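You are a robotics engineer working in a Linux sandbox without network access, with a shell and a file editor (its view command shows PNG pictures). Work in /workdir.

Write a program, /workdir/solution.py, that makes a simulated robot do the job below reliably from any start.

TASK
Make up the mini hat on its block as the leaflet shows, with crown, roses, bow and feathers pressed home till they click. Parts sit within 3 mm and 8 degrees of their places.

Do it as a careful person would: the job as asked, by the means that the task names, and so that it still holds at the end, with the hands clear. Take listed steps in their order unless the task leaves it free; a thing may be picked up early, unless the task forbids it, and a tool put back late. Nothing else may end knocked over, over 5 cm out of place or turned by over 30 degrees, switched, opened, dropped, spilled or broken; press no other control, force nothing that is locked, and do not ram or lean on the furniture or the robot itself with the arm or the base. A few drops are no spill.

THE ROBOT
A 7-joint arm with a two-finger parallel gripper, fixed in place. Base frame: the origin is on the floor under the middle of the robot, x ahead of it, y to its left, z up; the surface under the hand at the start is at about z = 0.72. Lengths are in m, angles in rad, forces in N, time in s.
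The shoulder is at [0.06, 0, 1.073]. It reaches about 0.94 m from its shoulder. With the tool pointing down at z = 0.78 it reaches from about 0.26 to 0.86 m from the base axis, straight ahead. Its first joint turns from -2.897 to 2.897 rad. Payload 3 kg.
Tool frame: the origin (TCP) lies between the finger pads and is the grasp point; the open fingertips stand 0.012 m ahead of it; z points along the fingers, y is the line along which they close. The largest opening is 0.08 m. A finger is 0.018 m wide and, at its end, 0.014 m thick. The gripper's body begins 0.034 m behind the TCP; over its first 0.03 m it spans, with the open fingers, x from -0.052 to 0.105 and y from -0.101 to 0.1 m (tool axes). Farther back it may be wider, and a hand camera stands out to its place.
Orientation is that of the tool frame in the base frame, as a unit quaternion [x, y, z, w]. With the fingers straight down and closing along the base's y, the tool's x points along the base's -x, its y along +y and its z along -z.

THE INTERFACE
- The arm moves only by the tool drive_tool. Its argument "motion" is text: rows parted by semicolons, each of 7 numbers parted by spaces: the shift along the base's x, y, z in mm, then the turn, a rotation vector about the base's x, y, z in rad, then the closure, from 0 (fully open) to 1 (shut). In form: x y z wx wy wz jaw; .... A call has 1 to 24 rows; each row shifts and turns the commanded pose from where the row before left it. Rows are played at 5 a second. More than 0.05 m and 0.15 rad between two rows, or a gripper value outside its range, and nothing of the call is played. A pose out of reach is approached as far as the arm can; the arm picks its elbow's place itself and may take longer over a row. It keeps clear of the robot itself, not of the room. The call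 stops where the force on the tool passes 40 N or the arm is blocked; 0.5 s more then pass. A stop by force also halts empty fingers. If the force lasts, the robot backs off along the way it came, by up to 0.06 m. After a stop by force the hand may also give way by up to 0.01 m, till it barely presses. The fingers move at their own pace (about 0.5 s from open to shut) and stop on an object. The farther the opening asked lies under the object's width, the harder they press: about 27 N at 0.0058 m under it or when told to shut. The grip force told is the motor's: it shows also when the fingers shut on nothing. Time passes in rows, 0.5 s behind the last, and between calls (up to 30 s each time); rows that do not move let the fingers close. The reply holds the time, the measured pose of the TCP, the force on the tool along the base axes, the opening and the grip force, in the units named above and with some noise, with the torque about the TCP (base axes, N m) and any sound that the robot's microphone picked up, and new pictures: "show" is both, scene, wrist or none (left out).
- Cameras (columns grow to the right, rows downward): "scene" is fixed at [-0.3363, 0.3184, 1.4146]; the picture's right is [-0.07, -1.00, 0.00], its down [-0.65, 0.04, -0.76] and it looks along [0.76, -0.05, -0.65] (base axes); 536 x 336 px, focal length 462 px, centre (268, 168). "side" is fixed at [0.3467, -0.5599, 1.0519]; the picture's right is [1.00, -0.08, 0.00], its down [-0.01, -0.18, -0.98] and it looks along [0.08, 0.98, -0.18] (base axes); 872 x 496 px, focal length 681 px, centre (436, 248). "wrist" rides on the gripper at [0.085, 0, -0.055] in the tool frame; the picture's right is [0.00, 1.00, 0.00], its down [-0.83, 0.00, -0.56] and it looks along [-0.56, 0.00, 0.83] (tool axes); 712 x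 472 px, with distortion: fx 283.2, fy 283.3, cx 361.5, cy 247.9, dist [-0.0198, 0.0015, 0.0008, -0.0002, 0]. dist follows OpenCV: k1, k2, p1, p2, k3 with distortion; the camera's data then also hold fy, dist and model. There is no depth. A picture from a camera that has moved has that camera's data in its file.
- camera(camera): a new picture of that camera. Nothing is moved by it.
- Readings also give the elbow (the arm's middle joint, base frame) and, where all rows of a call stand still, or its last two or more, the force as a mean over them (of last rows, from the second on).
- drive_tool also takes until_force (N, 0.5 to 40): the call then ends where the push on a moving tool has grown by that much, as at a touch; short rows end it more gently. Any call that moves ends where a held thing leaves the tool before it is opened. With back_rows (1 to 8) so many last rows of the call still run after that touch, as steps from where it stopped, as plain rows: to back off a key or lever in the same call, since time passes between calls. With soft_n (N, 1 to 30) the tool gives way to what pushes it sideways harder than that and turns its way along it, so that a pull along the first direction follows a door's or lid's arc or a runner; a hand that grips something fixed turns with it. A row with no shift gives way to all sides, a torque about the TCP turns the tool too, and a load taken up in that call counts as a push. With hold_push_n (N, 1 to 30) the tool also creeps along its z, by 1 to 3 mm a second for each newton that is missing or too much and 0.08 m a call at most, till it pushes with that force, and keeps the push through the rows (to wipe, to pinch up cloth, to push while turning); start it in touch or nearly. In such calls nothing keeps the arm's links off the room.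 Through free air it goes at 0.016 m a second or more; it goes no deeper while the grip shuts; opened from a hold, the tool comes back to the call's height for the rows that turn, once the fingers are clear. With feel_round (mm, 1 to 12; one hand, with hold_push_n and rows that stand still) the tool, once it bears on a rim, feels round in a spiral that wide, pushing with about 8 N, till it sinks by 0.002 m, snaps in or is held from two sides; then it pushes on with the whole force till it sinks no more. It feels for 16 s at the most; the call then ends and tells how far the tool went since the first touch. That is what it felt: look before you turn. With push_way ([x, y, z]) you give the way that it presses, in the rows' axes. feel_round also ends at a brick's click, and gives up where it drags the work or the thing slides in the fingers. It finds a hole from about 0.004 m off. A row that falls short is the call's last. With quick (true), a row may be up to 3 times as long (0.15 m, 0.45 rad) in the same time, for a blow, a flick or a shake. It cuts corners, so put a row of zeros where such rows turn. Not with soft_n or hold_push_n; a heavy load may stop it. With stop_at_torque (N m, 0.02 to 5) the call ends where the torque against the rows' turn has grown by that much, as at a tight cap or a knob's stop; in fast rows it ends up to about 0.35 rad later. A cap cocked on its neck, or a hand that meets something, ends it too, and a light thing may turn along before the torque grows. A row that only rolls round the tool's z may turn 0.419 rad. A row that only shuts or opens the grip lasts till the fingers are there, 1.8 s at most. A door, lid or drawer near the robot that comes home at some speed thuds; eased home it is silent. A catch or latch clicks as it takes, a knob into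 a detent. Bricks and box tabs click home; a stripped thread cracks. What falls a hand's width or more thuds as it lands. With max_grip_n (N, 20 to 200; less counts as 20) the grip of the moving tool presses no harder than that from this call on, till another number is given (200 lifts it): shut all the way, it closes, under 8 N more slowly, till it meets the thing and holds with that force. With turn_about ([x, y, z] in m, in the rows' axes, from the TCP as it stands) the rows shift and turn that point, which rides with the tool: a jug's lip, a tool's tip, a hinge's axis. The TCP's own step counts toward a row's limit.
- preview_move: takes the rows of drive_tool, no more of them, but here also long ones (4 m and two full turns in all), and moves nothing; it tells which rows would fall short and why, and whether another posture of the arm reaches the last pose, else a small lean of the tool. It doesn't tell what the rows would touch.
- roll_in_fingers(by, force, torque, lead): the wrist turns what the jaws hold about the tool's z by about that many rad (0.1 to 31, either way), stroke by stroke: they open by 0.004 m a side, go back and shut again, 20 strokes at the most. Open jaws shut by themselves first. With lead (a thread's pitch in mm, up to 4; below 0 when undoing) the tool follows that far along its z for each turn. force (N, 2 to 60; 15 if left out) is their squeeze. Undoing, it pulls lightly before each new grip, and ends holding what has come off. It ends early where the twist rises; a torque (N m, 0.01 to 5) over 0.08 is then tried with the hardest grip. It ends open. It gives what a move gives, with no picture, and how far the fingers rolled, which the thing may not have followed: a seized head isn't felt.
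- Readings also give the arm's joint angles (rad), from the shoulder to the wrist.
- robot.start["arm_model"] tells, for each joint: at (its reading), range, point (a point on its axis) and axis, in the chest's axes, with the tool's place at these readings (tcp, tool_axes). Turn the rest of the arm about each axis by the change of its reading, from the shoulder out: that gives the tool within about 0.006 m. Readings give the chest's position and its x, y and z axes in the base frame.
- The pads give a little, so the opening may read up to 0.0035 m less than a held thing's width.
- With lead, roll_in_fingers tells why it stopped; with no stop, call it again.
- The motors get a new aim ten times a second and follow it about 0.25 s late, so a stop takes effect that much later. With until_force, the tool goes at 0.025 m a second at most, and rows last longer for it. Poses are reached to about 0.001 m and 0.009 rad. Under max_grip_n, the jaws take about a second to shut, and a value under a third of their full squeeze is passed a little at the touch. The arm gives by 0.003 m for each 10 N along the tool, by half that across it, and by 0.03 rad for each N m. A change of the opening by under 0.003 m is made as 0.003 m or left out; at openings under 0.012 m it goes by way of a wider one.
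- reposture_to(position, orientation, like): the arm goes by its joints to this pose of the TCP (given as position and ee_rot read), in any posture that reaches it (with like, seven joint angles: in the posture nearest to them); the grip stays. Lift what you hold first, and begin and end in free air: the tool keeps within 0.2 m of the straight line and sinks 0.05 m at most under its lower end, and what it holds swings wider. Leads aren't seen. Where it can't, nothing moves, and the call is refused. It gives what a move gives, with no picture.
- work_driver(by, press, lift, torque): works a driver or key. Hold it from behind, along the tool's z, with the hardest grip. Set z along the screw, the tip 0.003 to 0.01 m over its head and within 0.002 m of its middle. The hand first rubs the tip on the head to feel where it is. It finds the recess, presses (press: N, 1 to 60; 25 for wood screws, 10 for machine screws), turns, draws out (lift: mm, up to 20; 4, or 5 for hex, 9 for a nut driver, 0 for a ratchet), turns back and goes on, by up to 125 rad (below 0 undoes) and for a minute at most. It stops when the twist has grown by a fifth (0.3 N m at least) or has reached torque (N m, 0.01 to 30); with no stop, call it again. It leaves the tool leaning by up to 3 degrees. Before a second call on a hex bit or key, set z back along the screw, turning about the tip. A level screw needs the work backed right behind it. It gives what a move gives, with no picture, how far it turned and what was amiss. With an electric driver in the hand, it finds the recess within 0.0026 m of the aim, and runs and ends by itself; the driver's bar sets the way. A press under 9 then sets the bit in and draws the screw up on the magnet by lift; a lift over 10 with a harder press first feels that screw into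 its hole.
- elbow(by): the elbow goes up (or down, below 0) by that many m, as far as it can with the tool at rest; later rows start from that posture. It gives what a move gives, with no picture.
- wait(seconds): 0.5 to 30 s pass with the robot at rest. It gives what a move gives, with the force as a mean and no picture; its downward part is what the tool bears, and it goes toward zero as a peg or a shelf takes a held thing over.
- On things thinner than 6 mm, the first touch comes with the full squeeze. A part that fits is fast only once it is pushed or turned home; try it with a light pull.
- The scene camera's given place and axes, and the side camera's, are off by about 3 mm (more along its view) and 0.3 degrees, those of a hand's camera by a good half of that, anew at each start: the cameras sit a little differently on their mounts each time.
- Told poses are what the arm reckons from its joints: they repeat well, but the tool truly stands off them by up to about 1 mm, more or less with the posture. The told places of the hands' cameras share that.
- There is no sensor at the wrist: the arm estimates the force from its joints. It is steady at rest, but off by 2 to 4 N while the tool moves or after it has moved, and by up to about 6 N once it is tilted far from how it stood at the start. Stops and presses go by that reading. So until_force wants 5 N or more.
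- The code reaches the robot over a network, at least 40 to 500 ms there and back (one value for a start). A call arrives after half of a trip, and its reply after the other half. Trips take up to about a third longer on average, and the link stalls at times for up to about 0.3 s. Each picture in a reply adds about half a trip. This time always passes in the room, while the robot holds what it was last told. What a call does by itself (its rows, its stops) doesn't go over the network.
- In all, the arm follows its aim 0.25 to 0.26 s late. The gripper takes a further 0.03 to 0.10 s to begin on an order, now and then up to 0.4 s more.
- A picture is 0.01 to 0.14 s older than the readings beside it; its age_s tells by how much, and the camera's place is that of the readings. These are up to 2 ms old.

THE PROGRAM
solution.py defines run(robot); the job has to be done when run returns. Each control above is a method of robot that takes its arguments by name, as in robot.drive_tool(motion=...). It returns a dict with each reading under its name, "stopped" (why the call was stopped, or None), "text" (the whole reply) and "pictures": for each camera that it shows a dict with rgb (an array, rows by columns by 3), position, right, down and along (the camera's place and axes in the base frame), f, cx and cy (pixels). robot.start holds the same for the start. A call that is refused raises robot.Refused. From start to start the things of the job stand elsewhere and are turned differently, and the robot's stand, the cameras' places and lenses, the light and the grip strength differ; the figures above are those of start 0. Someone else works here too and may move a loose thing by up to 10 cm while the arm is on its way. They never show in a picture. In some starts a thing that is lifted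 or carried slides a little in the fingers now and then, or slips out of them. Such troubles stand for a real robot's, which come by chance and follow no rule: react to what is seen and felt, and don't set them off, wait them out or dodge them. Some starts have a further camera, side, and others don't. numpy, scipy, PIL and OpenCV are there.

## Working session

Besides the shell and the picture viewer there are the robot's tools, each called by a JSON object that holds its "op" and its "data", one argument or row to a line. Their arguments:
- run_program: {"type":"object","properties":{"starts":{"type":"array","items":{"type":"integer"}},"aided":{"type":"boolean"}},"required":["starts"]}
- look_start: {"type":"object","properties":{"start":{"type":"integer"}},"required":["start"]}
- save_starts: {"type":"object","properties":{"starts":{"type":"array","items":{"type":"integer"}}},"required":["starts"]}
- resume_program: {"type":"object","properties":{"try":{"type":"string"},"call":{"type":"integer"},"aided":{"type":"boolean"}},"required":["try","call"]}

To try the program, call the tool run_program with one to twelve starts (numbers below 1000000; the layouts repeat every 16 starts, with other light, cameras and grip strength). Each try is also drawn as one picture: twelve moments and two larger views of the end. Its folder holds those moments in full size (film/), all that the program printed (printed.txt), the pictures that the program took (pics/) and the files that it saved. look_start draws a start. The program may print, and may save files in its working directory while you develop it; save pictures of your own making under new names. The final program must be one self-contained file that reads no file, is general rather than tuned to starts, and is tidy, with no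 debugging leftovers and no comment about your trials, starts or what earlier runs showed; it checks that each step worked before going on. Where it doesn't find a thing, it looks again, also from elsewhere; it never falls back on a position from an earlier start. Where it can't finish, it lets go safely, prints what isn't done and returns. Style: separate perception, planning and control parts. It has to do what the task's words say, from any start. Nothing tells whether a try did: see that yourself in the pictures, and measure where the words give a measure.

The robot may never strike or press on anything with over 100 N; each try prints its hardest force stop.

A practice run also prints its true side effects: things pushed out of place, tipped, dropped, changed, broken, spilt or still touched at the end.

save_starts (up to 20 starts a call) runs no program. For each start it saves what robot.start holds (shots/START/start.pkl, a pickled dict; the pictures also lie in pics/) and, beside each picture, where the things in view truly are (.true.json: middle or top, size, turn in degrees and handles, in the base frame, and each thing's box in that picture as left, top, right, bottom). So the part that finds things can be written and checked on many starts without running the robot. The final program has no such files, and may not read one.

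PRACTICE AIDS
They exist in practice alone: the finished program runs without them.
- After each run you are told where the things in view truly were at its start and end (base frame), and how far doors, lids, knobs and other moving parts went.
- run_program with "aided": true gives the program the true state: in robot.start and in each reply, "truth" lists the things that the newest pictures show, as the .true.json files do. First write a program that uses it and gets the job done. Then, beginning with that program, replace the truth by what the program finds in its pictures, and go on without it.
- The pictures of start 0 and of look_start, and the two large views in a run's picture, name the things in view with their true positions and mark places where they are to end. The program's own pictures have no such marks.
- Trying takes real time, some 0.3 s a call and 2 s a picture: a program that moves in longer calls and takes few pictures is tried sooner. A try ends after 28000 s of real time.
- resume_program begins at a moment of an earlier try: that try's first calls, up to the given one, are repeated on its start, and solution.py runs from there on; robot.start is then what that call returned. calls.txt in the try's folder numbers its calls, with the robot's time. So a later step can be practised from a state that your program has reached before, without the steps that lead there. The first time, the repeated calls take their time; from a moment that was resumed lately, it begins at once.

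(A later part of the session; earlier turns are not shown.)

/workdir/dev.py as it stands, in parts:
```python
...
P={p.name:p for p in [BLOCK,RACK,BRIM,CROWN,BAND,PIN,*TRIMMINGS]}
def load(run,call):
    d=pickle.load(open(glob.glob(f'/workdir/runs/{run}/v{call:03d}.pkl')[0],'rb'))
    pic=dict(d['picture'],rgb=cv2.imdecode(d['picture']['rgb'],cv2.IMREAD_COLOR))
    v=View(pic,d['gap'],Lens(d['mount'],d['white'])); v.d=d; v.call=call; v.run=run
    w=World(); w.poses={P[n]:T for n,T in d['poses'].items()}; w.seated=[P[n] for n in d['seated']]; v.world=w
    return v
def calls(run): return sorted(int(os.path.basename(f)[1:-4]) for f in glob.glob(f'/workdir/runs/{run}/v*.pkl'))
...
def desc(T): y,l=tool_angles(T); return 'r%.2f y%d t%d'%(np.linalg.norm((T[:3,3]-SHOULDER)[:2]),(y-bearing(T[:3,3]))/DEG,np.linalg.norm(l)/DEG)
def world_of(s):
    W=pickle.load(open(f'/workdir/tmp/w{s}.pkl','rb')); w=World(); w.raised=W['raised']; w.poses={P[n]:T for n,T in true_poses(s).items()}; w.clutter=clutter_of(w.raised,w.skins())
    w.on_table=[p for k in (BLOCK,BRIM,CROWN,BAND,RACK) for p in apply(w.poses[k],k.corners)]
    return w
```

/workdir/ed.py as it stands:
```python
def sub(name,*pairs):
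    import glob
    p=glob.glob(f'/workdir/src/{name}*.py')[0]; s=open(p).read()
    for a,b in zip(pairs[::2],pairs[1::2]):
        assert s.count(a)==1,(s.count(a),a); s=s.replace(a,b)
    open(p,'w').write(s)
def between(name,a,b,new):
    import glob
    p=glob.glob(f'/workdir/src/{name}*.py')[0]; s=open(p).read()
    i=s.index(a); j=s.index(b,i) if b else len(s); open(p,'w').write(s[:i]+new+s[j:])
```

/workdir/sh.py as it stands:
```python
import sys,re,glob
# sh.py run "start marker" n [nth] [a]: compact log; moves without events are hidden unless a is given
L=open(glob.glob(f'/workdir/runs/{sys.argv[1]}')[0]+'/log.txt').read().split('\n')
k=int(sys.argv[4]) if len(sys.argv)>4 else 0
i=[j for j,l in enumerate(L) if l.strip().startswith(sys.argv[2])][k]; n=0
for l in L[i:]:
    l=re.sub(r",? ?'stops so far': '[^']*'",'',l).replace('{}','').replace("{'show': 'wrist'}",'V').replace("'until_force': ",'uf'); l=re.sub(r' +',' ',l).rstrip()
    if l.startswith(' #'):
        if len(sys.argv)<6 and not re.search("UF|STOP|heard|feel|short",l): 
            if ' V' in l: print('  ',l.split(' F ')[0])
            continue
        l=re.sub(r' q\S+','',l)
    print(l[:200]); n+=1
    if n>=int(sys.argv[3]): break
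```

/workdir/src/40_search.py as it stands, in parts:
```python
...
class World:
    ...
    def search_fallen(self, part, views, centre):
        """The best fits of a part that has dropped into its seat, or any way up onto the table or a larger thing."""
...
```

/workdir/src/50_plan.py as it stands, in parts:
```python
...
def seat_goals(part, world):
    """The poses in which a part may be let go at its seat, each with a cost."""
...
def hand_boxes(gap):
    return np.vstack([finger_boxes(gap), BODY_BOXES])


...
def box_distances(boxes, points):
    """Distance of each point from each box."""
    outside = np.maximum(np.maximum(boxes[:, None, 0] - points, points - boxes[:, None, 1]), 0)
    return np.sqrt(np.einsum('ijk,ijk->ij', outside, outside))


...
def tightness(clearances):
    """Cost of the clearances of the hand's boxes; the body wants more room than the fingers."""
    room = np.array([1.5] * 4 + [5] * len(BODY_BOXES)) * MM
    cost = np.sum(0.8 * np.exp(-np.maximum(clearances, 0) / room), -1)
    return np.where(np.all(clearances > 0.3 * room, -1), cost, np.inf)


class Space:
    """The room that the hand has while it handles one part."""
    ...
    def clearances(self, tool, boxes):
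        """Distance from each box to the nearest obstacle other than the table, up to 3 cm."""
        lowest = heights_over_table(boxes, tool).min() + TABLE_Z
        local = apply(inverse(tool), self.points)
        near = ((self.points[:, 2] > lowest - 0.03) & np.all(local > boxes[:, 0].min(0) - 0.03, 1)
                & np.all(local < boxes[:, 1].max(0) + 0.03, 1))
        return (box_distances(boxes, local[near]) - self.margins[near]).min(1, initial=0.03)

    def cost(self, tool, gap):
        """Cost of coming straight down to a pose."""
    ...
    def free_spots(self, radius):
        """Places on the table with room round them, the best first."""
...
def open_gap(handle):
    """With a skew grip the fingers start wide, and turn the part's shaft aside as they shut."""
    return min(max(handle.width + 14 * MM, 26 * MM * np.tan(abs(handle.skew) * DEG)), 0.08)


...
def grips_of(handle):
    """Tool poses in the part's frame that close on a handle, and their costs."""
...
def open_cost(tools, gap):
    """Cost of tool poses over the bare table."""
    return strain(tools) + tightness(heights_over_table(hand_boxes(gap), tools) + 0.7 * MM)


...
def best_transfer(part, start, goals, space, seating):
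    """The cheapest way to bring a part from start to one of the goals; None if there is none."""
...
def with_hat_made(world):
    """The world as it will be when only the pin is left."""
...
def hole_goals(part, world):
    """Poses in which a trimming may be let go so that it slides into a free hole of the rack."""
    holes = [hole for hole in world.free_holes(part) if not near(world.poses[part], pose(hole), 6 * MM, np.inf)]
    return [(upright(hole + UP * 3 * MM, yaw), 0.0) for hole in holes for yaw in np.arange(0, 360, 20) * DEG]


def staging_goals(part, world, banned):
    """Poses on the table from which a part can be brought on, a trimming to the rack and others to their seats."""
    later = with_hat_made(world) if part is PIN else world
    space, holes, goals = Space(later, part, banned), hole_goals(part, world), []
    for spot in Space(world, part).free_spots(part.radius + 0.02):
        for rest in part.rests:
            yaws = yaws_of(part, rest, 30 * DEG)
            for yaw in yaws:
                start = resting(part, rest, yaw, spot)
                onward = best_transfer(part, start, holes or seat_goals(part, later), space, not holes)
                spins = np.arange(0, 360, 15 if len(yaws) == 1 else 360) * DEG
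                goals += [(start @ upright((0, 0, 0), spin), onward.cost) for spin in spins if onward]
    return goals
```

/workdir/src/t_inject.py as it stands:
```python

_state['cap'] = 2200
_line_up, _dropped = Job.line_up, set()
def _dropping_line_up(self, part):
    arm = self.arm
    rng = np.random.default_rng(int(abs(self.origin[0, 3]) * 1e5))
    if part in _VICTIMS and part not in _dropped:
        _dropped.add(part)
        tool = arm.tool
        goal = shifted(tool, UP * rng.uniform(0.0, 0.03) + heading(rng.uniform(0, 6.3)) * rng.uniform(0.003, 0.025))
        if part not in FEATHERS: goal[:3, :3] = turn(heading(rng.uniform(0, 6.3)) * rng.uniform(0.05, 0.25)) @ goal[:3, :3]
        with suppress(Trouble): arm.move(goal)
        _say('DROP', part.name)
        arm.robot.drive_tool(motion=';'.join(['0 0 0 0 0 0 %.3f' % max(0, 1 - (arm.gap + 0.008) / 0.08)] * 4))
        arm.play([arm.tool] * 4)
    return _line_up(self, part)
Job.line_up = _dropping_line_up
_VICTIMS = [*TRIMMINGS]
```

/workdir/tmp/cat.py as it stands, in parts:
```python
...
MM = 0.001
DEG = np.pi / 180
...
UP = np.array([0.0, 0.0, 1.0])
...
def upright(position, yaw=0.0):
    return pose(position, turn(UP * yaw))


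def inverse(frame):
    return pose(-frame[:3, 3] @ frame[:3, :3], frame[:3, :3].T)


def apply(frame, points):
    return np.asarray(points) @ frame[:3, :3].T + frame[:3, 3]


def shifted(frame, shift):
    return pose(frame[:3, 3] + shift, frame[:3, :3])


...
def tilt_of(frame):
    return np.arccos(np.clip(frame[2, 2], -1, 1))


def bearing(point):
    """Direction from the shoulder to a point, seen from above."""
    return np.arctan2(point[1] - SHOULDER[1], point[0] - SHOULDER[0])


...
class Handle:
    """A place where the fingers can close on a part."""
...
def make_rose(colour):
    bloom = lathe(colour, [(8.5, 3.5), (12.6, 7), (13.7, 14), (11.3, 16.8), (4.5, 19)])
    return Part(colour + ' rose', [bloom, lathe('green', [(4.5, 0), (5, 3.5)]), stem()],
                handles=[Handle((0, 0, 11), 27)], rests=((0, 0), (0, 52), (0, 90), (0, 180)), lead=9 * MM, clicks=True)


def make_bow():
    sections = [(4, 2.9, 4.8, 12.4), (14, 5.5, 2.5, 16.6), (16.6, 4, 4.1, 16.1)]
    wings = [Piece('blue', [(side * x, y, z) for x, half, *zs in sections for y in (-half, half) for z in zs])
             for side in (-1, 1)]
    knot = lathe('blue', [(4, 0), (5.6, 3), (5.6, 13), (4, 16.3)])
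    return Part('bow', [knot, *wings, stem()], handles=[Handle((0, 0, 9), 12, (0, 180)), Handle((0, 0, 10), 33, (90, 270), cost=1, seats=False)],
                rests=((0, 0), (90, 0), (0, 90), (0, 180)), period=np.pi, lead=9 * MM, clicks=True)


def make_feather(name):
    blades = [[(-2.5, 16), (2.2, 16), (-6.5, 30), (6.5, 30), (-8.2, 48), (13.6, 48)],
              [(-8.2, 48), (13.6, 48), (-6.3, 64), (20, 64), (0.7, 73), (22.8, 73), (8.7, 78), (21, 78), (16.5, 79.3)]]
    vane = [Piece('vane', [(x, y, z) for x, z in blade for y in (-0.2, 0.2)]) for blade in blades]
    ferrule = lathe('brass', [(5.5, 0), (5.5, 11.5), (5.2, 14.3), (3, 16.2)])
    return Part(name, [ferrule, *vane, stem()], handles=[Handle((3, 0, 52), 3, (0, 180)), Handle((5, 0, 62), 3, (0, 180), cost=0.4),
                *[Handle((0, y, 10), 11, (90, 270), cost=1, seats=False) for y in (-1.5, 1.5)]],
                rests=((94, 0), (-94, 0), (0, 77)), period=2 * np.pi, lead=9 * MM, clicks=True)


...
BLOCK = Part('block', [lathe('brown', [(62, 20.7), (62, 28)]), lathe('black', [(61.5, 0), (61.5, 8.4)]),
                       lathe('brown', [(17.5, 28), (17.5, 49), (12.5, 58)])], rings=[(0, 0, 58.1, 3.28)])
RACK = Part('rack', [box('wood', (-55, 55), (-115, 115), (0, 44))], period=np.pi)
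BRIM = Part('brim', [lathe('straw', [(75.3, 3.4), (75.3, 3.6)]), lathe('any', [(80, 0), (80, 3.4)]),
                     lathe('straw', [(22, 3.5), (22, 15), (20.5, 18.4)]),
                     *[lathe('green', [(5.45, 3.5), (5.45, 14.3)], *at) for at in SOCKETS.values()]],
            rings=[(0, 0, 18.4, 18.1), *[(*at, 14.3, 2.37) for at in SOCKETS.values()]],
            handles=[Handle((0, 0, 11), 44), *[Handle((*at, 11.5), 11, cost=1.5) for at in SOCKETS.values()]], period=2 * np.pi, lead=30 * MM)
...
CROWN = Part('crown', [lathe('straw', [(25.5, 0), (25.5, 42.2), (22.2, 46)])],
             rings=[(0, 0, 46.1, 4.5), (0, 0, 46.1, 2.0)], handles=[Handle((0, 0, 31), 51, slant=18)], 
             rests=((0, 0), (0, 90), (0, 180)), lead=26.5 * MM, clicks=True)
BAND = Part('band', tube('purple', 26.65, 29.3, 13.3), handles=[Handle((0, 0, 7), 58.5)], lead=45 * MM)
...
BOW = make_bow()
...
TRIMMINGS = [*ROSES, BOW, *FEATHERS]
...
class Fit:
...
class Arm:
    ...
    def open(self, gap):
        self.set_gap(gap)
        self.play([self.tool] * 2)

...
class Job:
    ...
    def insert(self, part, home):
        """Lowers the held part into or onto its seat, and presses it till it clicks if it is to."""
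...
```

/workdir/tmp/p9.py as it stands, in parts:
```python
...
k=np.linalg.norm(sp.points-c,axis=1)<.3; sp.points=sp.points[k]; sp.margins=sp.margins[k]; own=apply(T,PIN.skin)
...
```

```bash
cd /workdir && python sh.py 041_start2 "DROP red" 75 | grep -v "^   #" | cut -c1-210; echo ======; python sh.py 041_start7 "DROP red" 22 | grep -v "^   #" | cut -c1-210
```

```text
DROP red rose
!! red rose: it slipped out of the fingers
> release
> find red rose
> withdraw
    #199 358s [349.0 232.9 940.5 y-0 l0]
    #202 363s [426.3 212.2 940.0 y79 l0]
    #205 369s [342.3 315.0 939.8 y-79 l0]
 confirm rack True [445.1 345.2 720.1 y-49.8 t0.0] m0.76(s0.80 c0.90 n230) err(1.1 1.2 0.1) true y-50 t0 (0.2s)
 search red rose [395.9 264.5 764.1 y-49.8 t0.0] m0.12 (0.5s)
 find_again red rose True [399.5 279.0 770.6 y161.0 t52.0] err(-0.3 0.3 -0.4) true y-64 t52 (5.4s)
> mount red rose
 plan red rose cost 2.6 h[ 0. 0. 11.] grip [0. 0. 8.] at [387.0 283.2 784.0 y120 l34] to [303.2 414.1 781.1 y2 l18] (0.9s)
> take red rose
    #210 385s [386.6 283.6 833.5 y120 l34]
 confirm red rose True [399.6 278.9 770.6 y161.4 t52.0] m0.59(s0.69 c0.73 n61) err(-0.1 0.1 -0.4) true y-64 t52 (0.1s)
    #217 397s [386.7 283.4 813.8 y120 l34]
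 held red rose m0.53(s0.64 c0.69 n70) d[-1.1 -0.4 -0.4] r[ 0.2 0.1 -0.2]; m0.56(s0.63 c0.79 n71) d[-0.8 -0.1 -1. ] r[ 1.1 8.7 -1. ]; err(-0.3 0.9 -0.8) true y-66 t52
> line_up red rose
    #221 404s [302.2 413.2 805.3 y1 l18]
 held red rose m0.15(s0.27 c0.32 n73) d[2.9 0. 9. ] r[ 0.1 3.6 -0.1]; m0.09(s0.21 c0.20 n79) d[ 6.3 0.1 19.1] r[-0.5 -3.3 0.1]; err(0.6 1.0 0.3) true y-173 t2
 confirm brim True [316.9 467.2 748.0 y60.9 t0.3] m0.66(s0.77 c0.73 n237) err(-0.1 0.3 0.2) true y61 t0 (0.1s)
> insert red rose
 #223 409s [302.2 414.2 786.1 y1 l18] F [0.0, 0.4, -1.5] g25.9 {uf5} UF
 #226 413s [301.6 413.8 787.2 y1 l18] F [1.0, 2.2, 0.2] g25.9 {uf5} UF
 #229 417s [301.2 412.3 789.1 y1 l18] F [0.7, 0.8, -0.5] g25.9 {uf5} UF
 #232 421s [302.8 413.8 787.4 y1 l18] F [0.5, 0.4, 0.9] g25.9 {uf5} UF
 #235 425s [303.0 412.1 789.2 y1 l18] F [0.2, -0.4, 1.3] g25.9 {uf5} UF
 find_hole [ 0.6 2. -0. ] (0.1s)
 #239 431s [302.5 415.3 780.1 y1 l18] F [0.6, -0.6, 4.1] g25.9 {uf7} {'heard': 'snap'}
> release
    #242 435s [302.7 415.6 828.9 y1 l18]
 confirm_seated red rose True [305.5 418.0 760.7 y60.8 t0.2] off [ 1.3 1.2 -1.7] m0.60(s0.65 c0.86 n57) err(1.5 1.1 -1.3) true y-173 t0 (0.1s)
> mount pink rose
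 plan pink rose cost 0.5 h[ 0. 0. 11.] grip [0. 0. 6.] at [402.2 349.1 781.1 y-5 l0] to [347.3 425.2 779.5 y95 l0] (1.1s)
> take pink rose
    #246 440s [401.6 349.4 830.7 y-6 l0]
 confirm pink rose True [401.8 347.7 764.1 y-49.8 t0.0] m0.64(s0.66 c0.94 n56) err(-0.2 -0.3 0.1) true y-50 t0 (0.1s)
    #253 452s [402.0 348.1 811.6 y-5 l0]
 held pink rose m0.72(s0.82 c0.78 n60) d[-0.8 -0.1 -0.4] r[ 0. -0.3 -0. ]; m0.71(s0.85 c0.71 n59) d[-0.2 0. -0.9] r[ 0.1 -0.2 0. ]; err(-0.1 -0.5 0.3) true y-50 t0
DROP pink rose
!! pink rose: it slipped out of the fingers
> release
> find pink rose
> withdraw
    #264 468s [361.3 287.9 940.4 y-0 l0]
    #267 472s [438.7 272.2 940.7 y78 l0]
    #270 478s [349.7 367.1 940.3 y-78 l0]
 confirm rack True [444.9 344.7 720.1 y-49.8 t0.0] m0.85(s0.89 c0.90 n240) err(-0.1 0.7 0.1) true y-50 t0 (0.2s)
 search pink rose [404.1 347.7 764.1 y-49.8 t0.0] m0.16 (0.4s)
 find_again pink rose True [405.4 336.5 770.6 y166.3 t52.0] err(0.5 0.5 -0.4) true y-64 t52 (3.9s)
> mount pink rose
 plan pink rose cost 3.0 h[ 0. 0. 11.] grip [0. 0. 8.] at [393.4 339.4 784.5 y121 l27] to [350.3 423.6 780.8 y95 l25] (6.9s)
> take pink rose
    #275 499s [393.5 339.7 834.7 y121 l27]
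 confirm pink rose True [405.2 336.8 770.6 y166.6 t52.0] m0.56(s0.62 c0.80 n62) err(0.4 0.7 -0.3) true y-64 t52 (0.1s)
    #282 510s [393.2 339.7 814.2 y121 l27]
 held pink rose m0.16(s0.27 c0.37 n75) d[-6.4 0.1 12.4] r[ 0.6 -2.7 -0.5]; m0.16(s0.26 c0.39 n74) d[-9.8 -0.1 17.8] r[ 0.4 -15.3 -0.4]; err(0.5 -0.1 -0.2) true y-66 t54
> line_up pink rose
    #286 516s [350.5 423.7 804.7 y95 l25]
 held pink rose m0.13(s0.28 c0.22 n82) d[ 6.9 0. 14.9] r[ -0.7 -11.1 0. ]; m0.09(s0.25 c0.14 n83) d[ 7.1 -0.3 15.6] r[ 0.5 -5. -0.1]; err(0.1 -0.1 0.1) true y-66 t2
 confirm brim True [317.2 467.5 747.8 y61.4 t0.3] m0.60(s0.76 c0.63 n274) err(0.2 -0.5 0.0) true y61 t0 (0.1s)
> insert pink rose
 #288 521s [350.5 424.1 785.7 y96 l25] F [0.9, 0.2, -0.5] g25.9 {uf5} UF
 #291 525s [352.1 423.3 788.1 y96 l25] F [-0.4, -0.2, 0.4] g25.9 {uf5} UF
 #294 529s [351.3 424.5 786.3 y96 l25] F [0.8, -1.0, 0.3] g25.9 {uf5} UF
 #297 533s [350.5 423.0 787.1 y96 l25] F [1.5, -0.8, 0.3] g25.9 {uf5} UF
 find_hole [-1.4 0.4 -0. ] (0.0s)
 #301 539s [350.0 424.0 779.6 y96 l25] F [-0.3, -0.6, 4.6] g25.9 {uf7} {'heard': 'snap'}
> release
    #304 543s [349.0 424.3 828.4 y96 l25]
 confirm_seated pink rose True [347.5 425.5 762.0 y151.7 t0.2] off [-0.5 -0.2 -0.3] m0.59(s0.65 c0.83 n63) err(0.5 0.5 0.0) true y-66 t0 (0.1s)
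> mount yellow rose
> withdraw
 plan yellow rose cost 0.6 h[ 0. 0. 11.] grip [0. 0. 6.] at [357.1 309.1 781.1 y39 l0] to [369.0 464.3 779.3 y140 l0] (1.3s)
> take yellow rose
    #311 556s [356.2 308.6 831.8 y39 l0]
 confirm yellow rose True [356.3 309.7 764.2 y-49.8 t0.0] m0.55(s0.55 c0.98 n55) err(0.3 0.7 0.2) true y-50 t0 (0.1s)
    #318 567s [355.9 309.1 811.0 y39 l0]
 held yellow rose m0.52(s0.56 c0.85 n56) d[-0.6 0.2 -0.4] r[ 0. -0. 0.]; m0.73(s0.80 c0.83 n57) d[ 0. -0.1 -1.2] r[ 2.2 -1.1 0.1]; err(0.6 0.1 -0.1) true y-49 t3
DROP yellow rose
!! yellow rose: it slipped out of the fingers
> release
> find yellow rose
    #327 580s [328.4 268.7 940.4 y0 l1]
    #330 584s [406.8 253.8 940.4 y78 l0]
    #333 590s [313.5 347.5 940.8 y-79 l0]
 confirm rack True [445.0 344.7 720.1 y-49.8 t0.0] m0.81(s0.85 c0.92 n233) err(0.0 0.7 0.1) true y-50 t0 (0.2s)
 search yellow rose [401.0 347.8 764.1 y-49.8 t0.0] m0.00 (0.5s)
 find_again yellow rose True [382.9 316.5 770.6 y-1.0 t52.0] err(0.8 -0.6 -0.4) true y-62 t52 (17.8s)
> mount yellow rose
> withdraw
 plan yellow rose cost 3.0 h[ 0. 0. 11.] grip [0. 0. 8.] at [395.2 316.3 784.5 y-44 l27] to [372.2 465.3 780.5 y140 l25] (9.0s)
> take yellow rose
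    #339 627s [394.1 316.1 835.5 y-45 l27]
 confirm yellow rose True [382.7 316.7 770.6 y0.1 t52.0] m0.55(s0.60 c0.84 n62) err(0.7 -0.3 -0.4) true y-62 t52 (0.1s)
    #346 638s [394.8 317.0 813.8 y-43 l27]
 held yellow rose m0.18(s0.27 c0.43 n73) d[-6.5 0. 12.1] r[ 0.1 0.2 -0.2]; m0.14(s0.21 c0.44 n74) d[-9.8 -0. 18. ] r[ 0.5 -11. -0.4]; err(-0.3 -0.4 -0.2) true y-62 t55
======
DROP red rose
!! red rose: it slipped out of the fingers
> release
> find red rose
> withdraw
    #214 360s [489.9 127.4 940.9 y-0 l0]
    #217 364s [552.9 77.9 940.7 y78 l0]
    #220 370s [515.1 203.6 940.5 y-78 l0]
 confirm rack True [588.6 241.1 720.2 y-23.5 t0.0] m0.68(s0.73 c0.86 n227) err(-0.4 1.1 0.2) true y-24 t0 (0.2s)
 search red rose [0.0 0.0 0.0 y0.0 t0.0] m0.00 (0.4s)
 find_again red rose True [542.3 102.5 739.0 y180.0 t180.0] err(0.2 1.5 0.0) true y141 t180 (4.4s)
> mount red rose
> withdraw
 plan None (0.0s)
> stage red rose
 plan None (0.1s)
 plan None (0.1s)
> find red rose
    #226 401s [474.2 88.1 903.4 y0 l0]
    #229 405s [531.7 33.5 903.7 y78 l0]
    #232 411s [505.6 163.0 904.7 y-78 l0]
 confirm rack True [588.9 241.6 720.2 y-23.5 t0.0] m0.69(s0.74 c0.87 n195) err(-0.1 1.6 0.2) true y-24 t0 (0.2s)
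 search red rose [0.0 0.0 0.0 y0.0 t0.0] m0.00 (0.8s)
 find_again red rose True [541.7 102.1 739.0 y180.0 t180.0] err(-0.4 1.1 0.0) true y141 t180 (10.0s)
!! red rose: the hand has no way to take it
> mount red rose
 plan None (0.0s)
> stage red rose
```

```bash
cd /workdir && cat > tmp/st.py <<'E'
import sys; sys.path.insert(0,'/workdir')
from dev import *
def world_end(run):
    W=pickle.load(open(f'runs/{run}/world.pkl','rb')); w=load(run,calls(run)[-1]).world; w.clutter=W['clutter']; w.poses={P[n]:T for n,T in W['poses'].items()}
    first=load(run,calls(run)[16]).world
    w.on_table=[p for k in (BLOCK,BRIM,CROWN,BAND,RACK) for p in apply(first.poses[k],k.corners)]
    return w
if __name__=='__main__':
  for run,p in (('041_start2',BOW),('041_start7',P['red rose'])):
    w=world_end(run); S=Space(w,p); T=w.poses[p]; print(run,T.round(3), 'bearing',bearing(T[:3,3])/DEG)
    for h in p.handles:
        g,c=grips_of(h); oc=open_cost(T@g,open_gap(h)); ok=np.isfinite(oc); print(h.middle,'usable',ok.sum())
        for i in np.nonzero(ok)[0][np.argsort((oc+c)[ok])][::max(1,ok.sum()//25)]:
            print('   ',desc(T@g[i]),apply(inverse(g[i]),h.middle)*1000,'%.1f %.1f'%(oc[i],S.cost(T@g[i],open_gap(h))),S.clearances(T@g[i],hand_boxes(open_gap(h)))*1000)
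    t0=time.time(); G=staging_goals(p,w,[]); print(len(G),time.time()-t0,sorted({round(tilt_of(g)/DEG) for g,c in G}))
E
python tmp/st.py
```

```text
041_start2 [[-0.56 -0.    0.83  0.44]
 [ 0.83 -0.    0.56  0.32]
 [ 0.    1.    0.    0.77]
 [ 0.    0.    0.    1.  ]] bearing 39.91131820529547
[0.   0.   0.01] usable 0
[0.   0.   0.01] usable 225
    r0.50 y-5 t0 [0. 0. 0.] 0.0 inf [ 0.   13.51  0.   13.51 30.   30.   30.   30.   30.  ]
    r0.50 y-5 t7 [0. 0. 2.] 0.3 inf [ 0.   13.89  0.   13.95 30.   30.   30.   30.   30.  ]
    r0.51 y-5 t0 [4.5 0.  4. ] 0.0 inf [ 0.   17.51  0.   17.51 30.   30.   30.   30.   30.  ]
    r0.50 y174 t0 [0. 0. 8.] 0.2 inf [ 1.01 21.51  1.01 21.51 30.   30.   30.    0.   30.  ]
    r0.50 y174 t13 [0. 0. 0.] 0.7 inf [ 0.   10.74  0.   10.62 30.   30.   30.    0.   25.43]
    r0.50 y174 t7 [-0.  0.  6.] 0.5 inf [ 0.   17.93  0.   17.85 30.   30.   30.    0.   30.  ]
    r0.50 y-5 t13 [0. 0. 8.] 0.5 inf [ 0.   18.38  0.   18.38 30.   30.   30.   30.   30.  ]
    r0.50 y-5 t7 [-4.5  0.   6. ] 0.3 inf [ 0.   18.48  0.   18.48 30.   30.   30.   30.   30.  ]
    r0.50 y-5 t19 [-4.5  0.   0. ] 0.7 inf [ 0.   10.81  0.   10.81 30.   30.   29.65 30.   16.44]
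    r0.50 y-5 t19 [0. 0. 8.] 0.7 inf [ 0.   16.79  0.   16.8  30.   30.   24.71 30.   17.5 ]
    r0.51 y174 t7 [-4.5  0.   6. ] 0.5 inf [ 0.   17.25  0.   17.22 30.   30.   30.    0.   30.  ]
    r0.50 y174 t7 [4.5 0.  8. ] 0.5 inf [ 0.39 20.46  0.37 20.45 30.   30.   30.    0.   30.  ]
    r0.50 y-5 t19 [-4.5  0.   6. ] 0.7 inf [ 0.   16.45  0.   16.45 30.   30.   29.21 30.   19.35]
    r0.50 y174 t32 [0. 0. 2.] 1.3 inf [ 0.    7.91  0.    7.91 23.73 16.55 30.    0.    0.  ]
    r0.50 y174 t32 [0. 0. 4.] 1.3 inf [ 0.    9.61  0.    9.6  25.4  16.55 30.    0.    0.  ]
    r0.50 y174 t19 [ 4.5 -0.   8. ] 0.9 inf [ 0.   18.34  0.   18.33 30.   30.   30.    0.   20.61]
    r0.50 y-5 t44 [0. 0. 6.] 1.5 inf [ 0.    7.64  0.    7.71 18.24  0.    0.   30.    0.  ]
    r0.50 y174 t32 [4.5 0.  4. ] 1.3 inf [ 0.   12.08  0.   12.04 27.85 21.05 30.    0.    0.  ]
    r0.50 y174 t44 [0. 0. 4.] 1.8 inf [ 0.    6.22  0.    6.22 16.83  0.   30.    0.    0.  ]
    r0.50 y-5 t44 [-4.5  0.   6. ] 1.5 inf [ 0.   10.82  0.   10.82 21.42  0.    0.   30.    0.  ]
    r0.50 y174 t44 [4.5 0.  2. ] 1.8 inf [ 0.    8.02  0.    8.   18.6   0.   30.    0.    0.  ]
    r0.51 y174 t44 [-4.5  0.   4. ] 1.9 inf [ 0.    3.12  0.    3.04 13.65  0.   30.    0.    0.  ]
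    r0.50 y-5 t45 [0. 0. 4.] 5.5 inf [ 0.    6.22  0.    6.25 16.83 30.   30.    0.   30.  ]
    r0.50 y174 t45 [0. 0. 6.] 5.7 inf [ 0.    7.64  0.    7.64 18.24 30.    6.22 30.   30.  ]
    r0.50 y174 t45 [-4.5  0.   6. ] 5.6 inf [ 0.   10.82  0.   10.82 21.42 30.    9.4  30.   30.  ]
50 11.866799116134644 [0, 90]
041_start7 [[-1.    0.    0.    0.54]
 [ 0.    1.    0.    0.1 ]
 [-0.    0.   -1.    0.74]
 [ 0.    0.    0.    1.  ]] bearing 11.96442607185741
[0.   0.   0.01] usable 574
    r0.49 y48 t0 [ 0. -0.  8.] 0.1 0.3 [17.79 15.   24.21 22.84  6.05 18.78 14.49 30.   30.  ]
    r0.49 y-41 t0 [0. 0. 8.] 0.1 inf [ 0.    0.   30.   30.    5.88 16.63 23.34 20.89 30.  ]
    r0.49 y93 t0 [ 0. -0.  6.] 0.4 inf [30.   30.    1.48  0.    3.88 29.88  6.25 30.   30.  ]
    r0.49 y-71 t0 [ 0. -0.  6.] 0.5 inf [ 0.    0.   30.   30.    3.88 17.85 30.    0.   30.  ]
    r0.50 y-11 t0 [4.5 0.  8. ] 0.1 inf [ 0.    0.   30.   30.    0.   12.88 18.88 30.   30.  ]
    r0.49 y-27 t0 [-4.5  0.   8. ] 0.1 inf [ 0.    0.   30.   30.    0.   12.88 19.07 27.94 30.  ]
    r0.49 y152 t0 [4.5 0.  8. ] 0.2 inf [30.   30.    0.    0.    0.   12.88 24.24 21.32 30.  ]
    r0.49 y78 t0 [-4.5  0.   6. ] 0.4 0.5 [30.   30.   12.47  6.43  3.88 29.88  8.56 30.   30.  ]
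    r0.49 y108 t0 [-4.5 -0.   6. ] 0.4 inf [30.   30.    0.    0.    3.88 21.    7.77 30.   30.  ]
    r0.49 y-86 t0 [4.5 0.  8. ] 0.3 inf [ 5.01  0.   30.   30.    5.88 30.   30.    0.88 30.  ]
    r0.49 y-72 t0 [-4.5 -0.   6. ] 0.5 inf [ 0.    0.   30.   30.    3.88 15.38 30.    0.   30.  ]
    r0.49 y138 t11 [ 0. -0.  8.] 0.8 inf [30.   30.    0.    0.    0.38 15.63 22.66 22.76 30.  ]
    r0.49 y-86 t11 [ 0. -0.  8.] 0.9 inf [ 1.07  0.   30.   30.    6.28 30.   30.   15.96 30.  ]
    r0.49 y-42 t11 [-4.5 -0.   8. ] 0.6 inf [ 0.    0.   30.   30.    1.32 15.63 18.15 26.83 30.  ]
    r0.49 y183 t11 [ 0. -0.  8.] 1.1 inf [30.   30.    0.    0.    0.    8.05 30.    7.07 30.  ]
    r0.49 y62 t12 [4.5 0.  6. ] 1.1 0.1 [19.48 22.56 11.66 12.56 11.09 30.   15.35 30.   30.  ]
    r0.50 y-11 t11 [4.5 0.  8. ] 1.0 inf [ 0.    0.   30.   30.    0.    6.85  8.57 28.76 30.  ]
    r0.49 y-42 t12 [-4.5 -0.   8. ] 1.1 inf [ 0.    0.   30.   30.    0.    4.44 24.4   8.77 30.  ]
    r0.49 y167 t11 [4.5 0.  6. ] 1.3 inf [30.   30.    0.    0.    0.   10.81 27.59  7.91 30.  ]
    r0.49 y-87 t12 [-4.5  0.   8. ] 1.3 inf [ 0.    0.   30.   26.26  0.   14.22 30.    0.   30.  ]
    r0.50 y-26 t24 [-0. -0.  8.] 1.9 inf [ 0.    0.   30.   30.    0.    0.64  3.76 28.44 30.  ]
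    r0.49 y-117 t25 [-4.5  0.   8. ] 1.7 0.0 [11.57 17.73 20.01 27.31 22.65 30.   30.   30.   30.  ]
    r0.49 y62 t25 [4.5 0.  6. ] 1.9 0.0 [19.17 26.46 10.89 16.7  20.94 30.   30.   30.   30.  ]
    r0.50 y3 t44 [-4.5  0.   8. ] 2.0 inf [ 0.    0.   30.   26.82  0.    0.    0.   23.13 14.37]
    r0.49 y-102 t25 [ 0. -0.  8.] 2.6 inf [ 3.5   0.   25.49 14.55  0.    0.17 30.    0.   29.13]
    r0.49 y92 t45 [-4.5  0.   6. ] 2.7 inf [30.   19.11  0.    0.    0.    0.    0.   21.99  0.  ]
    r0.49 y183 t45 [-4.5  0.   8. ] 6.9 inf [30.  30.   0.   0.   0.  18.8 30.  30.  30. ]
139 10.714000701904297 [0, 52, 90]
```

```bash
cd /workdir && python - <<'E'
from ed import *
sub('10',"Handle((0, 0, 10), 33, (90, 270), cost=1, seats=False)]","*[Handle((0, y, 10), 33, (90, 270), cost=1, seats=False) for y in (-2, 2)]]",
"for y in (-1.5, 1.5)]]","for y in (-2, 2)]]")
sub('50','''                goals += [(start @ upright((0, 0, 0), spin), onward.cost) for spin in spins if onward]
''','''                cost = onward.cost if onward else 20 + tilt_of(start)     # at worst it gets out into the open
                goals += [(start @ upright((0, 0, 0), spin), cost) for spin in spins]
''')
E
cat > tmp/chain.py <<'E'
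import sys; sys.path.insert(0,'/workdir'); sys.path.insert(0,'/workdir/tmp')
from st import *
def chain(w,p):
    out=[]
    for k in range(6):
        S=Space(w,p); t0=time.time()
        tr=best_transfer(p,w.poses[p],seat_goals(p,w),S,True); kind='seat'
        if not tr: tr=best_transfer(p,w.poses[p],hole_goals(p,w),S,False); kind='hole'
        if not tr: tr=best_transfer(p,w.poses[p],staging_goals(p,w,[]),S,False); kind='table'
        if not tr: return out+['NONE']
        out.append('%s(t%d c%.1f %s>%s %.0fs)'%(kind,round(tilt_of(tr.goal)/DEG),tr.cost,desc(w.poses[p]@tr.grip)[6:],desc(tr.goal@tr.grip)[6:],time.time()-t0))
        if kind=='seat': return out
        w.poses[p]=shifted(tr.goal,-UP*.003*(kind=='hole'))
    return out+['LOOP']
if __name__=='__main__':
  if len(sys.argv)==1:
    for run,p in (('041_start2',BOW),('041_start7',P['red rose'])): print(run,*chain(world_end(run),p))
  else:
    out=pickle.load(open('tmp/drops.pkl','rb'))
    for i,o in enumerate(out):
        if i%2!=int(sys.argv[1]) or o['tilt']==0 or i in (10,30): continue
        vs=[load(o['run'],c) for c in o['views']]; v=vs[-1].world; p=P[o['name']]
        s=int(o['run'][9:]); w=world_of(s); v.clutter=w.clutter
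        at=o['at'].copy(); at[2]=.74
        T=max(v.search_fallen(p,vs,at),key=Fit.merit).pose
        later=with_hat_made(w)
        for q in ORDER_ if (ORDER_:=[BRIM,CROWN,BAND,*TRIMMINGS]) else ():
            if q is p: break
            w.poses[q]=later.poses[q]; w.seated.append(q)
        w.poses[p]=T
        print(i,s,p.name,'t%d z%d'%(o['tilt'],o['centre'][2]*1000),*chain(w,p),flush=True)
E
sed -i 's/for q in ORDER_ if (ORDER_:=\[BRIM,CROWN,BAND,\*TRIMMINGS\]) else ():/for q in [BRIM,CROWN,BAND,*TRIMMINGS]:/' tmp/chain.py
python tmp/chain.py; (python tmp/chain.py 0 > tmp/c0.txt 2>&1 &  sleep 2; python tmp/chain.py 1 > tmp/c1.txt 2>&1; wait); cat tmp/c0.txt tmp/c1.txt
```

```text
041_start2 table(t90 c8.3 y-5 t0>y66 t0 16s) hole(t0 c6.5 y66 t52>y85 t37 1s) seat(t0 c0.7 y-6 t0>y1 t0 0s)
041_start7 table(t180 c24.1 y48 t0>y49 t0 11s) table(t180 c23.8 y49 t0>y49 t0 11s) table(t180 c23.8 y49 t0>y49 t0 11s) table(t180 c23.8 y49 t0>y49 t0 12s) table(t180 c23.8 y49 t0>y49 t0 13s) table(t180 c23.8 y49 t0>y49 t0 13s) LOOP
2 10 red rose t52 z730 seat(t0 c4.7 y31 t13>y65 t44 1s)
4 10 right feather t94 z724 table(t94 c27.4 y53 t41>y63 t40 9s) table(t94 c23.8 y63 t4>y69 t4 9s) table(t94 c23.8 y69 t4>y69 t4 9s) table(t94 c23.8 y69 t4>y69 t4 10s) table(t94 c23.8 y69 t4>y69 t4 9s) table(t94 c23.8 y69 t4>y69 t4 11s) LOOP
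8 11 red rose t90 z734 table(t52 c4.0 y44 t13>y76 t24 11s) seat(t0 c2.7 y-102 t45>y1 t6 0s)
12 2 left feather t77 z771 NONE
16 2 bow t90 z736 hole(t0 c3.9 y-80 t45>y102 t45 4s) seat(t0 c0.6 y101 t0>y1 t0 0s)
18 4 red rose t90 z734 table(t90 c4.2 y24 t0>y124 t0 10s) seat(t0 c4.6 y-54 t44>y-62 t45 0s)
20 4 right feather t77 z770 seat(t0 c3.9 y-71 t52>y-30 t25 0s)
24 5 left feather t94 z724 NONE
26 5 red rose t180 z734 table(t180 c24.1 y147 t0>y39 t0 9s) table(t180 c23.8 y39 t0>y39 t0 9s) table(t180 c23.8 y39 t0>y39 t0 10s) table(t180 c23.8 y39 t0>y39 t0 10s) table(t180 c23.8 y39 t0>y39 t0 10s) table(t180 c23.8 y39 t0>y39 t0 9s) LOOP
1 10 left feather t77 z771 NONE
5 11 right feather t94 z725 table(t94 c24.1 y-40 t4>y17 t4 9s) table(t94 c23.8 y17 t4>y17 t4 13s) table(t94 c23.8 y17 t4>y17 t4 10s) table(t94 c23.8 y17 t4>y17 t4 11s) table(t94 c23.8 y17 t4>y17 t4 9s) table(t94 c23.8 y17 t4>y17 t4 10s) LOOP
9 11 bow t90 z726 hole(t0 c6.6 y129 t52>y78 t37 1s) seat(t0 c0.6 y-12 t0>y1 t0 0s)
13 2 right feather t94 z724 NONE
19 4 yellow rose t52 z730 seat(t0 c5.7 y-10 t27>y-54 t24 4s)
21 4 left feather t94 z725 NONE
25 5 right feather t94 z724 NONE
31 7 bow t90 z726 NONE
33 7 left feather t94 z725 table(t94 c24.0 y121 t4>y22 t4 9s) table(t94 c23.8 y22 t4>y22 t4 8s) table(t94 c23.8 y22 t4>y22 t4 8s) table(t94 c23.8 y22 t4>y22 t4 8s) table(t94 c23.8 y22 t4>y22 t4 8s) table(t94 c23.8 y22 t4>y22 t4 8s) LOOP
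```

```bash
cd /workdir && cat > tmp/ch2.py <<'E'
import sys; sys.path.insert(0,'/workdir'); sys.path.insert(0,'/workdir/tmp')
from chain import *
out=pickle.load(open('tmp/drops.pkl','rb'))
def case(i):
    o=out[i]; p=P[o['name']]; s=int(o['run'][9:]); w=world_of(s); f=f'tmp/case{i}.pkl'
    if not os.path.exists(f):
        vs=[load(o['run'],c) for c in o['views']]; v=vs[-1].world; v.clutter=w.clutter
        at=o['at'].copy(); at[2]=.74
        pickle.dump(max(v.search_fallen(p,vs,at),key=Fit.merit).pose,open(f,'wb'))
    later=with_hat_made(w)
    for q in [BRIM,CROWN,BAND,*TRIMMINGS]:
        if q is p: break
        w.poses[q]=later.poses[q]; w.seated.append(q)
    w.poses[p]=pickle.load(open(f,'rb')); return w,p
if __name__=='__main__':
  for i in map(int,sys.argv[1:]):
    w,p=case(i); S=Space(w,p); T=w.poses[p]; print(i,p.name,T[:3,3].round(3),'spots',len(S.free_spots(p.radius+.02)))
    for h in p.handles:
        g,c=grips_of(h); oc=open_cost(T@g,open_gap(h)); ok=np.nonzero(np.isfinite(oc))[0]
        sc=np.array([S.cost(T@g[k],open_gap(h)) for k in ok]); ex=np.array([tightness(box_distances(hand_boxes(open_gap(h)),apply(inverse(g[k]),p.skin)).min(1)) for k in ok])
        print('  ',h.middle*1000,'open',len(ok),'space',np.isfinite(sc).sum(),'self',np.isfinite(ex).sum(),'both',np.isfinite(sc+ex).sum(),sorted({desc(T@g[k])[6:] for k in ok[np.isfinite(sc+ex)]}))
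E
python tmp/ch2.py 1 12 13 21 24 25 31 5
```

```text
1 left feather [0.46 0.4  0.77] spots 3
   [ 3.  0. 52.] open 269 space 0 self 269 both 0 []
   [ 5.  0. 62.] open 269 space 0 self 269 both 0 []
   [ 0. -2. 10.] open 0 space 0 self 0 both 0 []
   [ 0.  2. 10.] open 0 space 0 self 0 both 0 []
12 left feather [0.48 0.42 0.77] spots 3
   [ 3.  0. 52.] open 268 space 0 self 268 both 0 []
   [ 5.  0. 62.] open 269 space 0 self 269 both 0 []
   [ 0. -2. 10.] open 0 space 0 self 0 both 0 []
   [ 0.  2. 10.] open 0 space 0 self 0 both 0 []
13 right feather [0.2  0.53 0.73] spots 3
   [ 3.  0. 52.] open 0 space 0 self 0 both 0 []
   [ 5.  0. 62.] open 0 space 0 self 0 both 0 []
   [ 0. -2. 10.] open 0 space 0 self 0 both 0 []
   [ 0.  2. 10.] open 31 space 0 self 31 both 0 []
21 left feather [0.5  0.46 0.73] spots 3
   [ 3.  0. 52.] open 0 space 0 self 0 both 0 []
   [ 5.  0. 62.] open 0 space 0 self 0 both 0 []
   [ 0. -2. 10.] open 31 space 0 self 31 both 0 []
   [ 0.  2. 10.] open 0 space 0 self 0 both 0 []
24 left feather [0.44 0.67 0.73] spots 3
   [ 3.  0. 52.] open 0 space 0 self 0 both 0 []
   [ 5.  0. 62.] open 0 space 0 self 0 both 0 []
   [ 0. -2. 10.] open 0 space 0 self 0 both 0 []
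   [ 0.  2. 10.] open 13 space 0 self 13 both 0 []
25 right feather [0.11 0.53 0.73] spots 3
   [ 3.  0. 52.] open 0 space 0 self 0 both 0 []
   [ 5.  0. 62.] open 0 space 0 self 0 both 0 []
   [ 0. -2. 10.] open 0 space 0 self 0 both 0 []
   [ 0.  2. 10.] open 31 space 0 self 31 both 0 []
31 bow [0.53 0.42 0.73] spots 3
   [0. 0. 9.] open 0 space 0 self 0 both 0 []
   [ 0. -2. 10.] open 0 space 0 self 0 both 0 []
   [ 0.  2. 10.] open 38 space 0 self 38 both 0 []
5 right feather [0.58 0.4  0.73] spots 3
   [ 3.  0. 52.] open 0 space 0 self 0 both 0 []
   [ 5.  0. 62.] open 0 space 0 self 0 both 0 []
   [ 0. -2. 10.] open 30 space 12 self 30 both 12 ['y-40 t4', 'y-41 t4', 'y138 t4', 'y139 t4']
   [ 0.  2. 10.] open 0 space 0 self 0 both 0 []
```

```bash
cd /workdir && python - <<'E'
from ed import *
sub('10',"*[Handle((0, y, 10), 11, (90, 270), cost=1, seats=False) for y in (-2, 2)]]","*[Handle((0, y, 11), 11, (90, 270) if y else (0, 180), cost=1, seats=False) for y in (-2, 0, 2)]]",
"(0, 52), (0, 90), (0, 180)), lead","(0, 52), (0, 90), (0, 105), (0, 180)), lead")
sub('50',"upright(hole + UP * 3 * MM, yaw)","upright(hole + UP * 4 * MM, yaw)")
E
python tmp/ch2.py 1 12
cat > tmp/ch3.py <<'E'
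import sys; sys.path.insert(0,'/workdir'); sys.path.insert(0,'/workdir/tmp')
from ch2 import *
for i in map(int,sys.argv[1:]):
    w,p=case(i); print(i,p.name,*chain(w,p),flush=True)
E
sed -i 's/for k in range(6):/for k in range(4):/' tmp/chain.py
(python tmp/ch3.py 4 26 1 > tmp/c0.txt 2>&1 &  sleep 2; python tmp/ch3.py 5 33 12 > tmp/c1.txt 2>&1; wait); cat tmp/c0.txt tmp/c1.txt
```

```text
1 left feather [0.46 0.4  0.77] spots 3
   [ 3.  0. 52.] open 269 space 0 self 269 both 0 []
   [ 5.  0. 62.] open 269 space 0 self 269 both 0 []
   [ 0. -2. 11.] open 0 space 0 self 0 both 0 []
   [ 0.  0. 11.] open 260 space 0 self 178 both 0 []
   [ 0.  2. 11.] open 0 space 0 self 0 both 0 []
12 left feather [0.48 0.42 0.77] spots 3
   [ 3.  0. 52.] open 268 space 0 self 268 both 0 []
   [ 5.  0. 62.] open 269 space 0 self 269 both 0 []
   [ 0. -2. 11.] open 0 space 0 self 0 both 0 []
   [ 0.  0. 11.] open 260 space 15 self 178 both 15 ['y-87 t12', 'y-87 t5', 'y-88 t0', 'y-88 t12', 'y-88 t5', 'y91 t12', 'y92 t12']
   [ 0.  2. 11.] open 0 space 0 self 0 both 0 []
4 right feather table(t94 c12.2 y53 t41>y116 t40 12s) hole(t0 c6.4 y-63 t48>y110 t45 1s) seat(t0 c0.8 y19 t0>y189 t0 0s)
26 red rose table(t180 c24.1 y147 t0>y39 t0 9s) table(t180 c23.8 y39 t0>y39 t0 9s) table(t180 c23.8 y39 t0>y39 t0 11s) table(t180 c23.8 y39 t0>y39 t0 9s) LOOP
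1 left feather NONE
5 right feather table(t94 c8.9 y-40 t4>y87 t4 14s) hole(t0 c6.3 y86 t49>y98 t45 1s) seat(t0 c0.3 y7 t0>y-3 t0 0s)
33 left feather table(t94 c8.7 y-58 t4>y112 t4 12s) hole(t0 c6.3 y112 t48>y106 t45 1s) seat(t0 c0.3 y15 t0>y-3 t0 0s)
12 left feather table(t77 c5.6 y-88 t5>y64 t5 13s) seat(t0 c3.6 y60 t51>y-3 t25 0s)
```

```bash
cd /workdir && python - <<'E'
from ed import *
sub('50',"20 + tilt_of(start)     # at worst it gets out into the open","20 + 6 * tilt_of(start)     # at worst it gets into the open, less upturned")
E
python tmp/ch3.py 26; sed -i 's/^_VICTIMS.*/_VICTIMS = [CROWN, BOW, FEATHERS[1], PIN]/' src/t_inject.py; cat src/[0-9]*.py src/z_trace.py src/t_inject.py > solution.py; python -m py_compile solution.py
```

```text
26 red rose table(t105 c35.8 y133 t24>y77 t50 8s) table(t90 c4.5 y78 t15>y131 t0 8s) seat(t0 c4.7 y-47 t44>y62 t45 1s)
```

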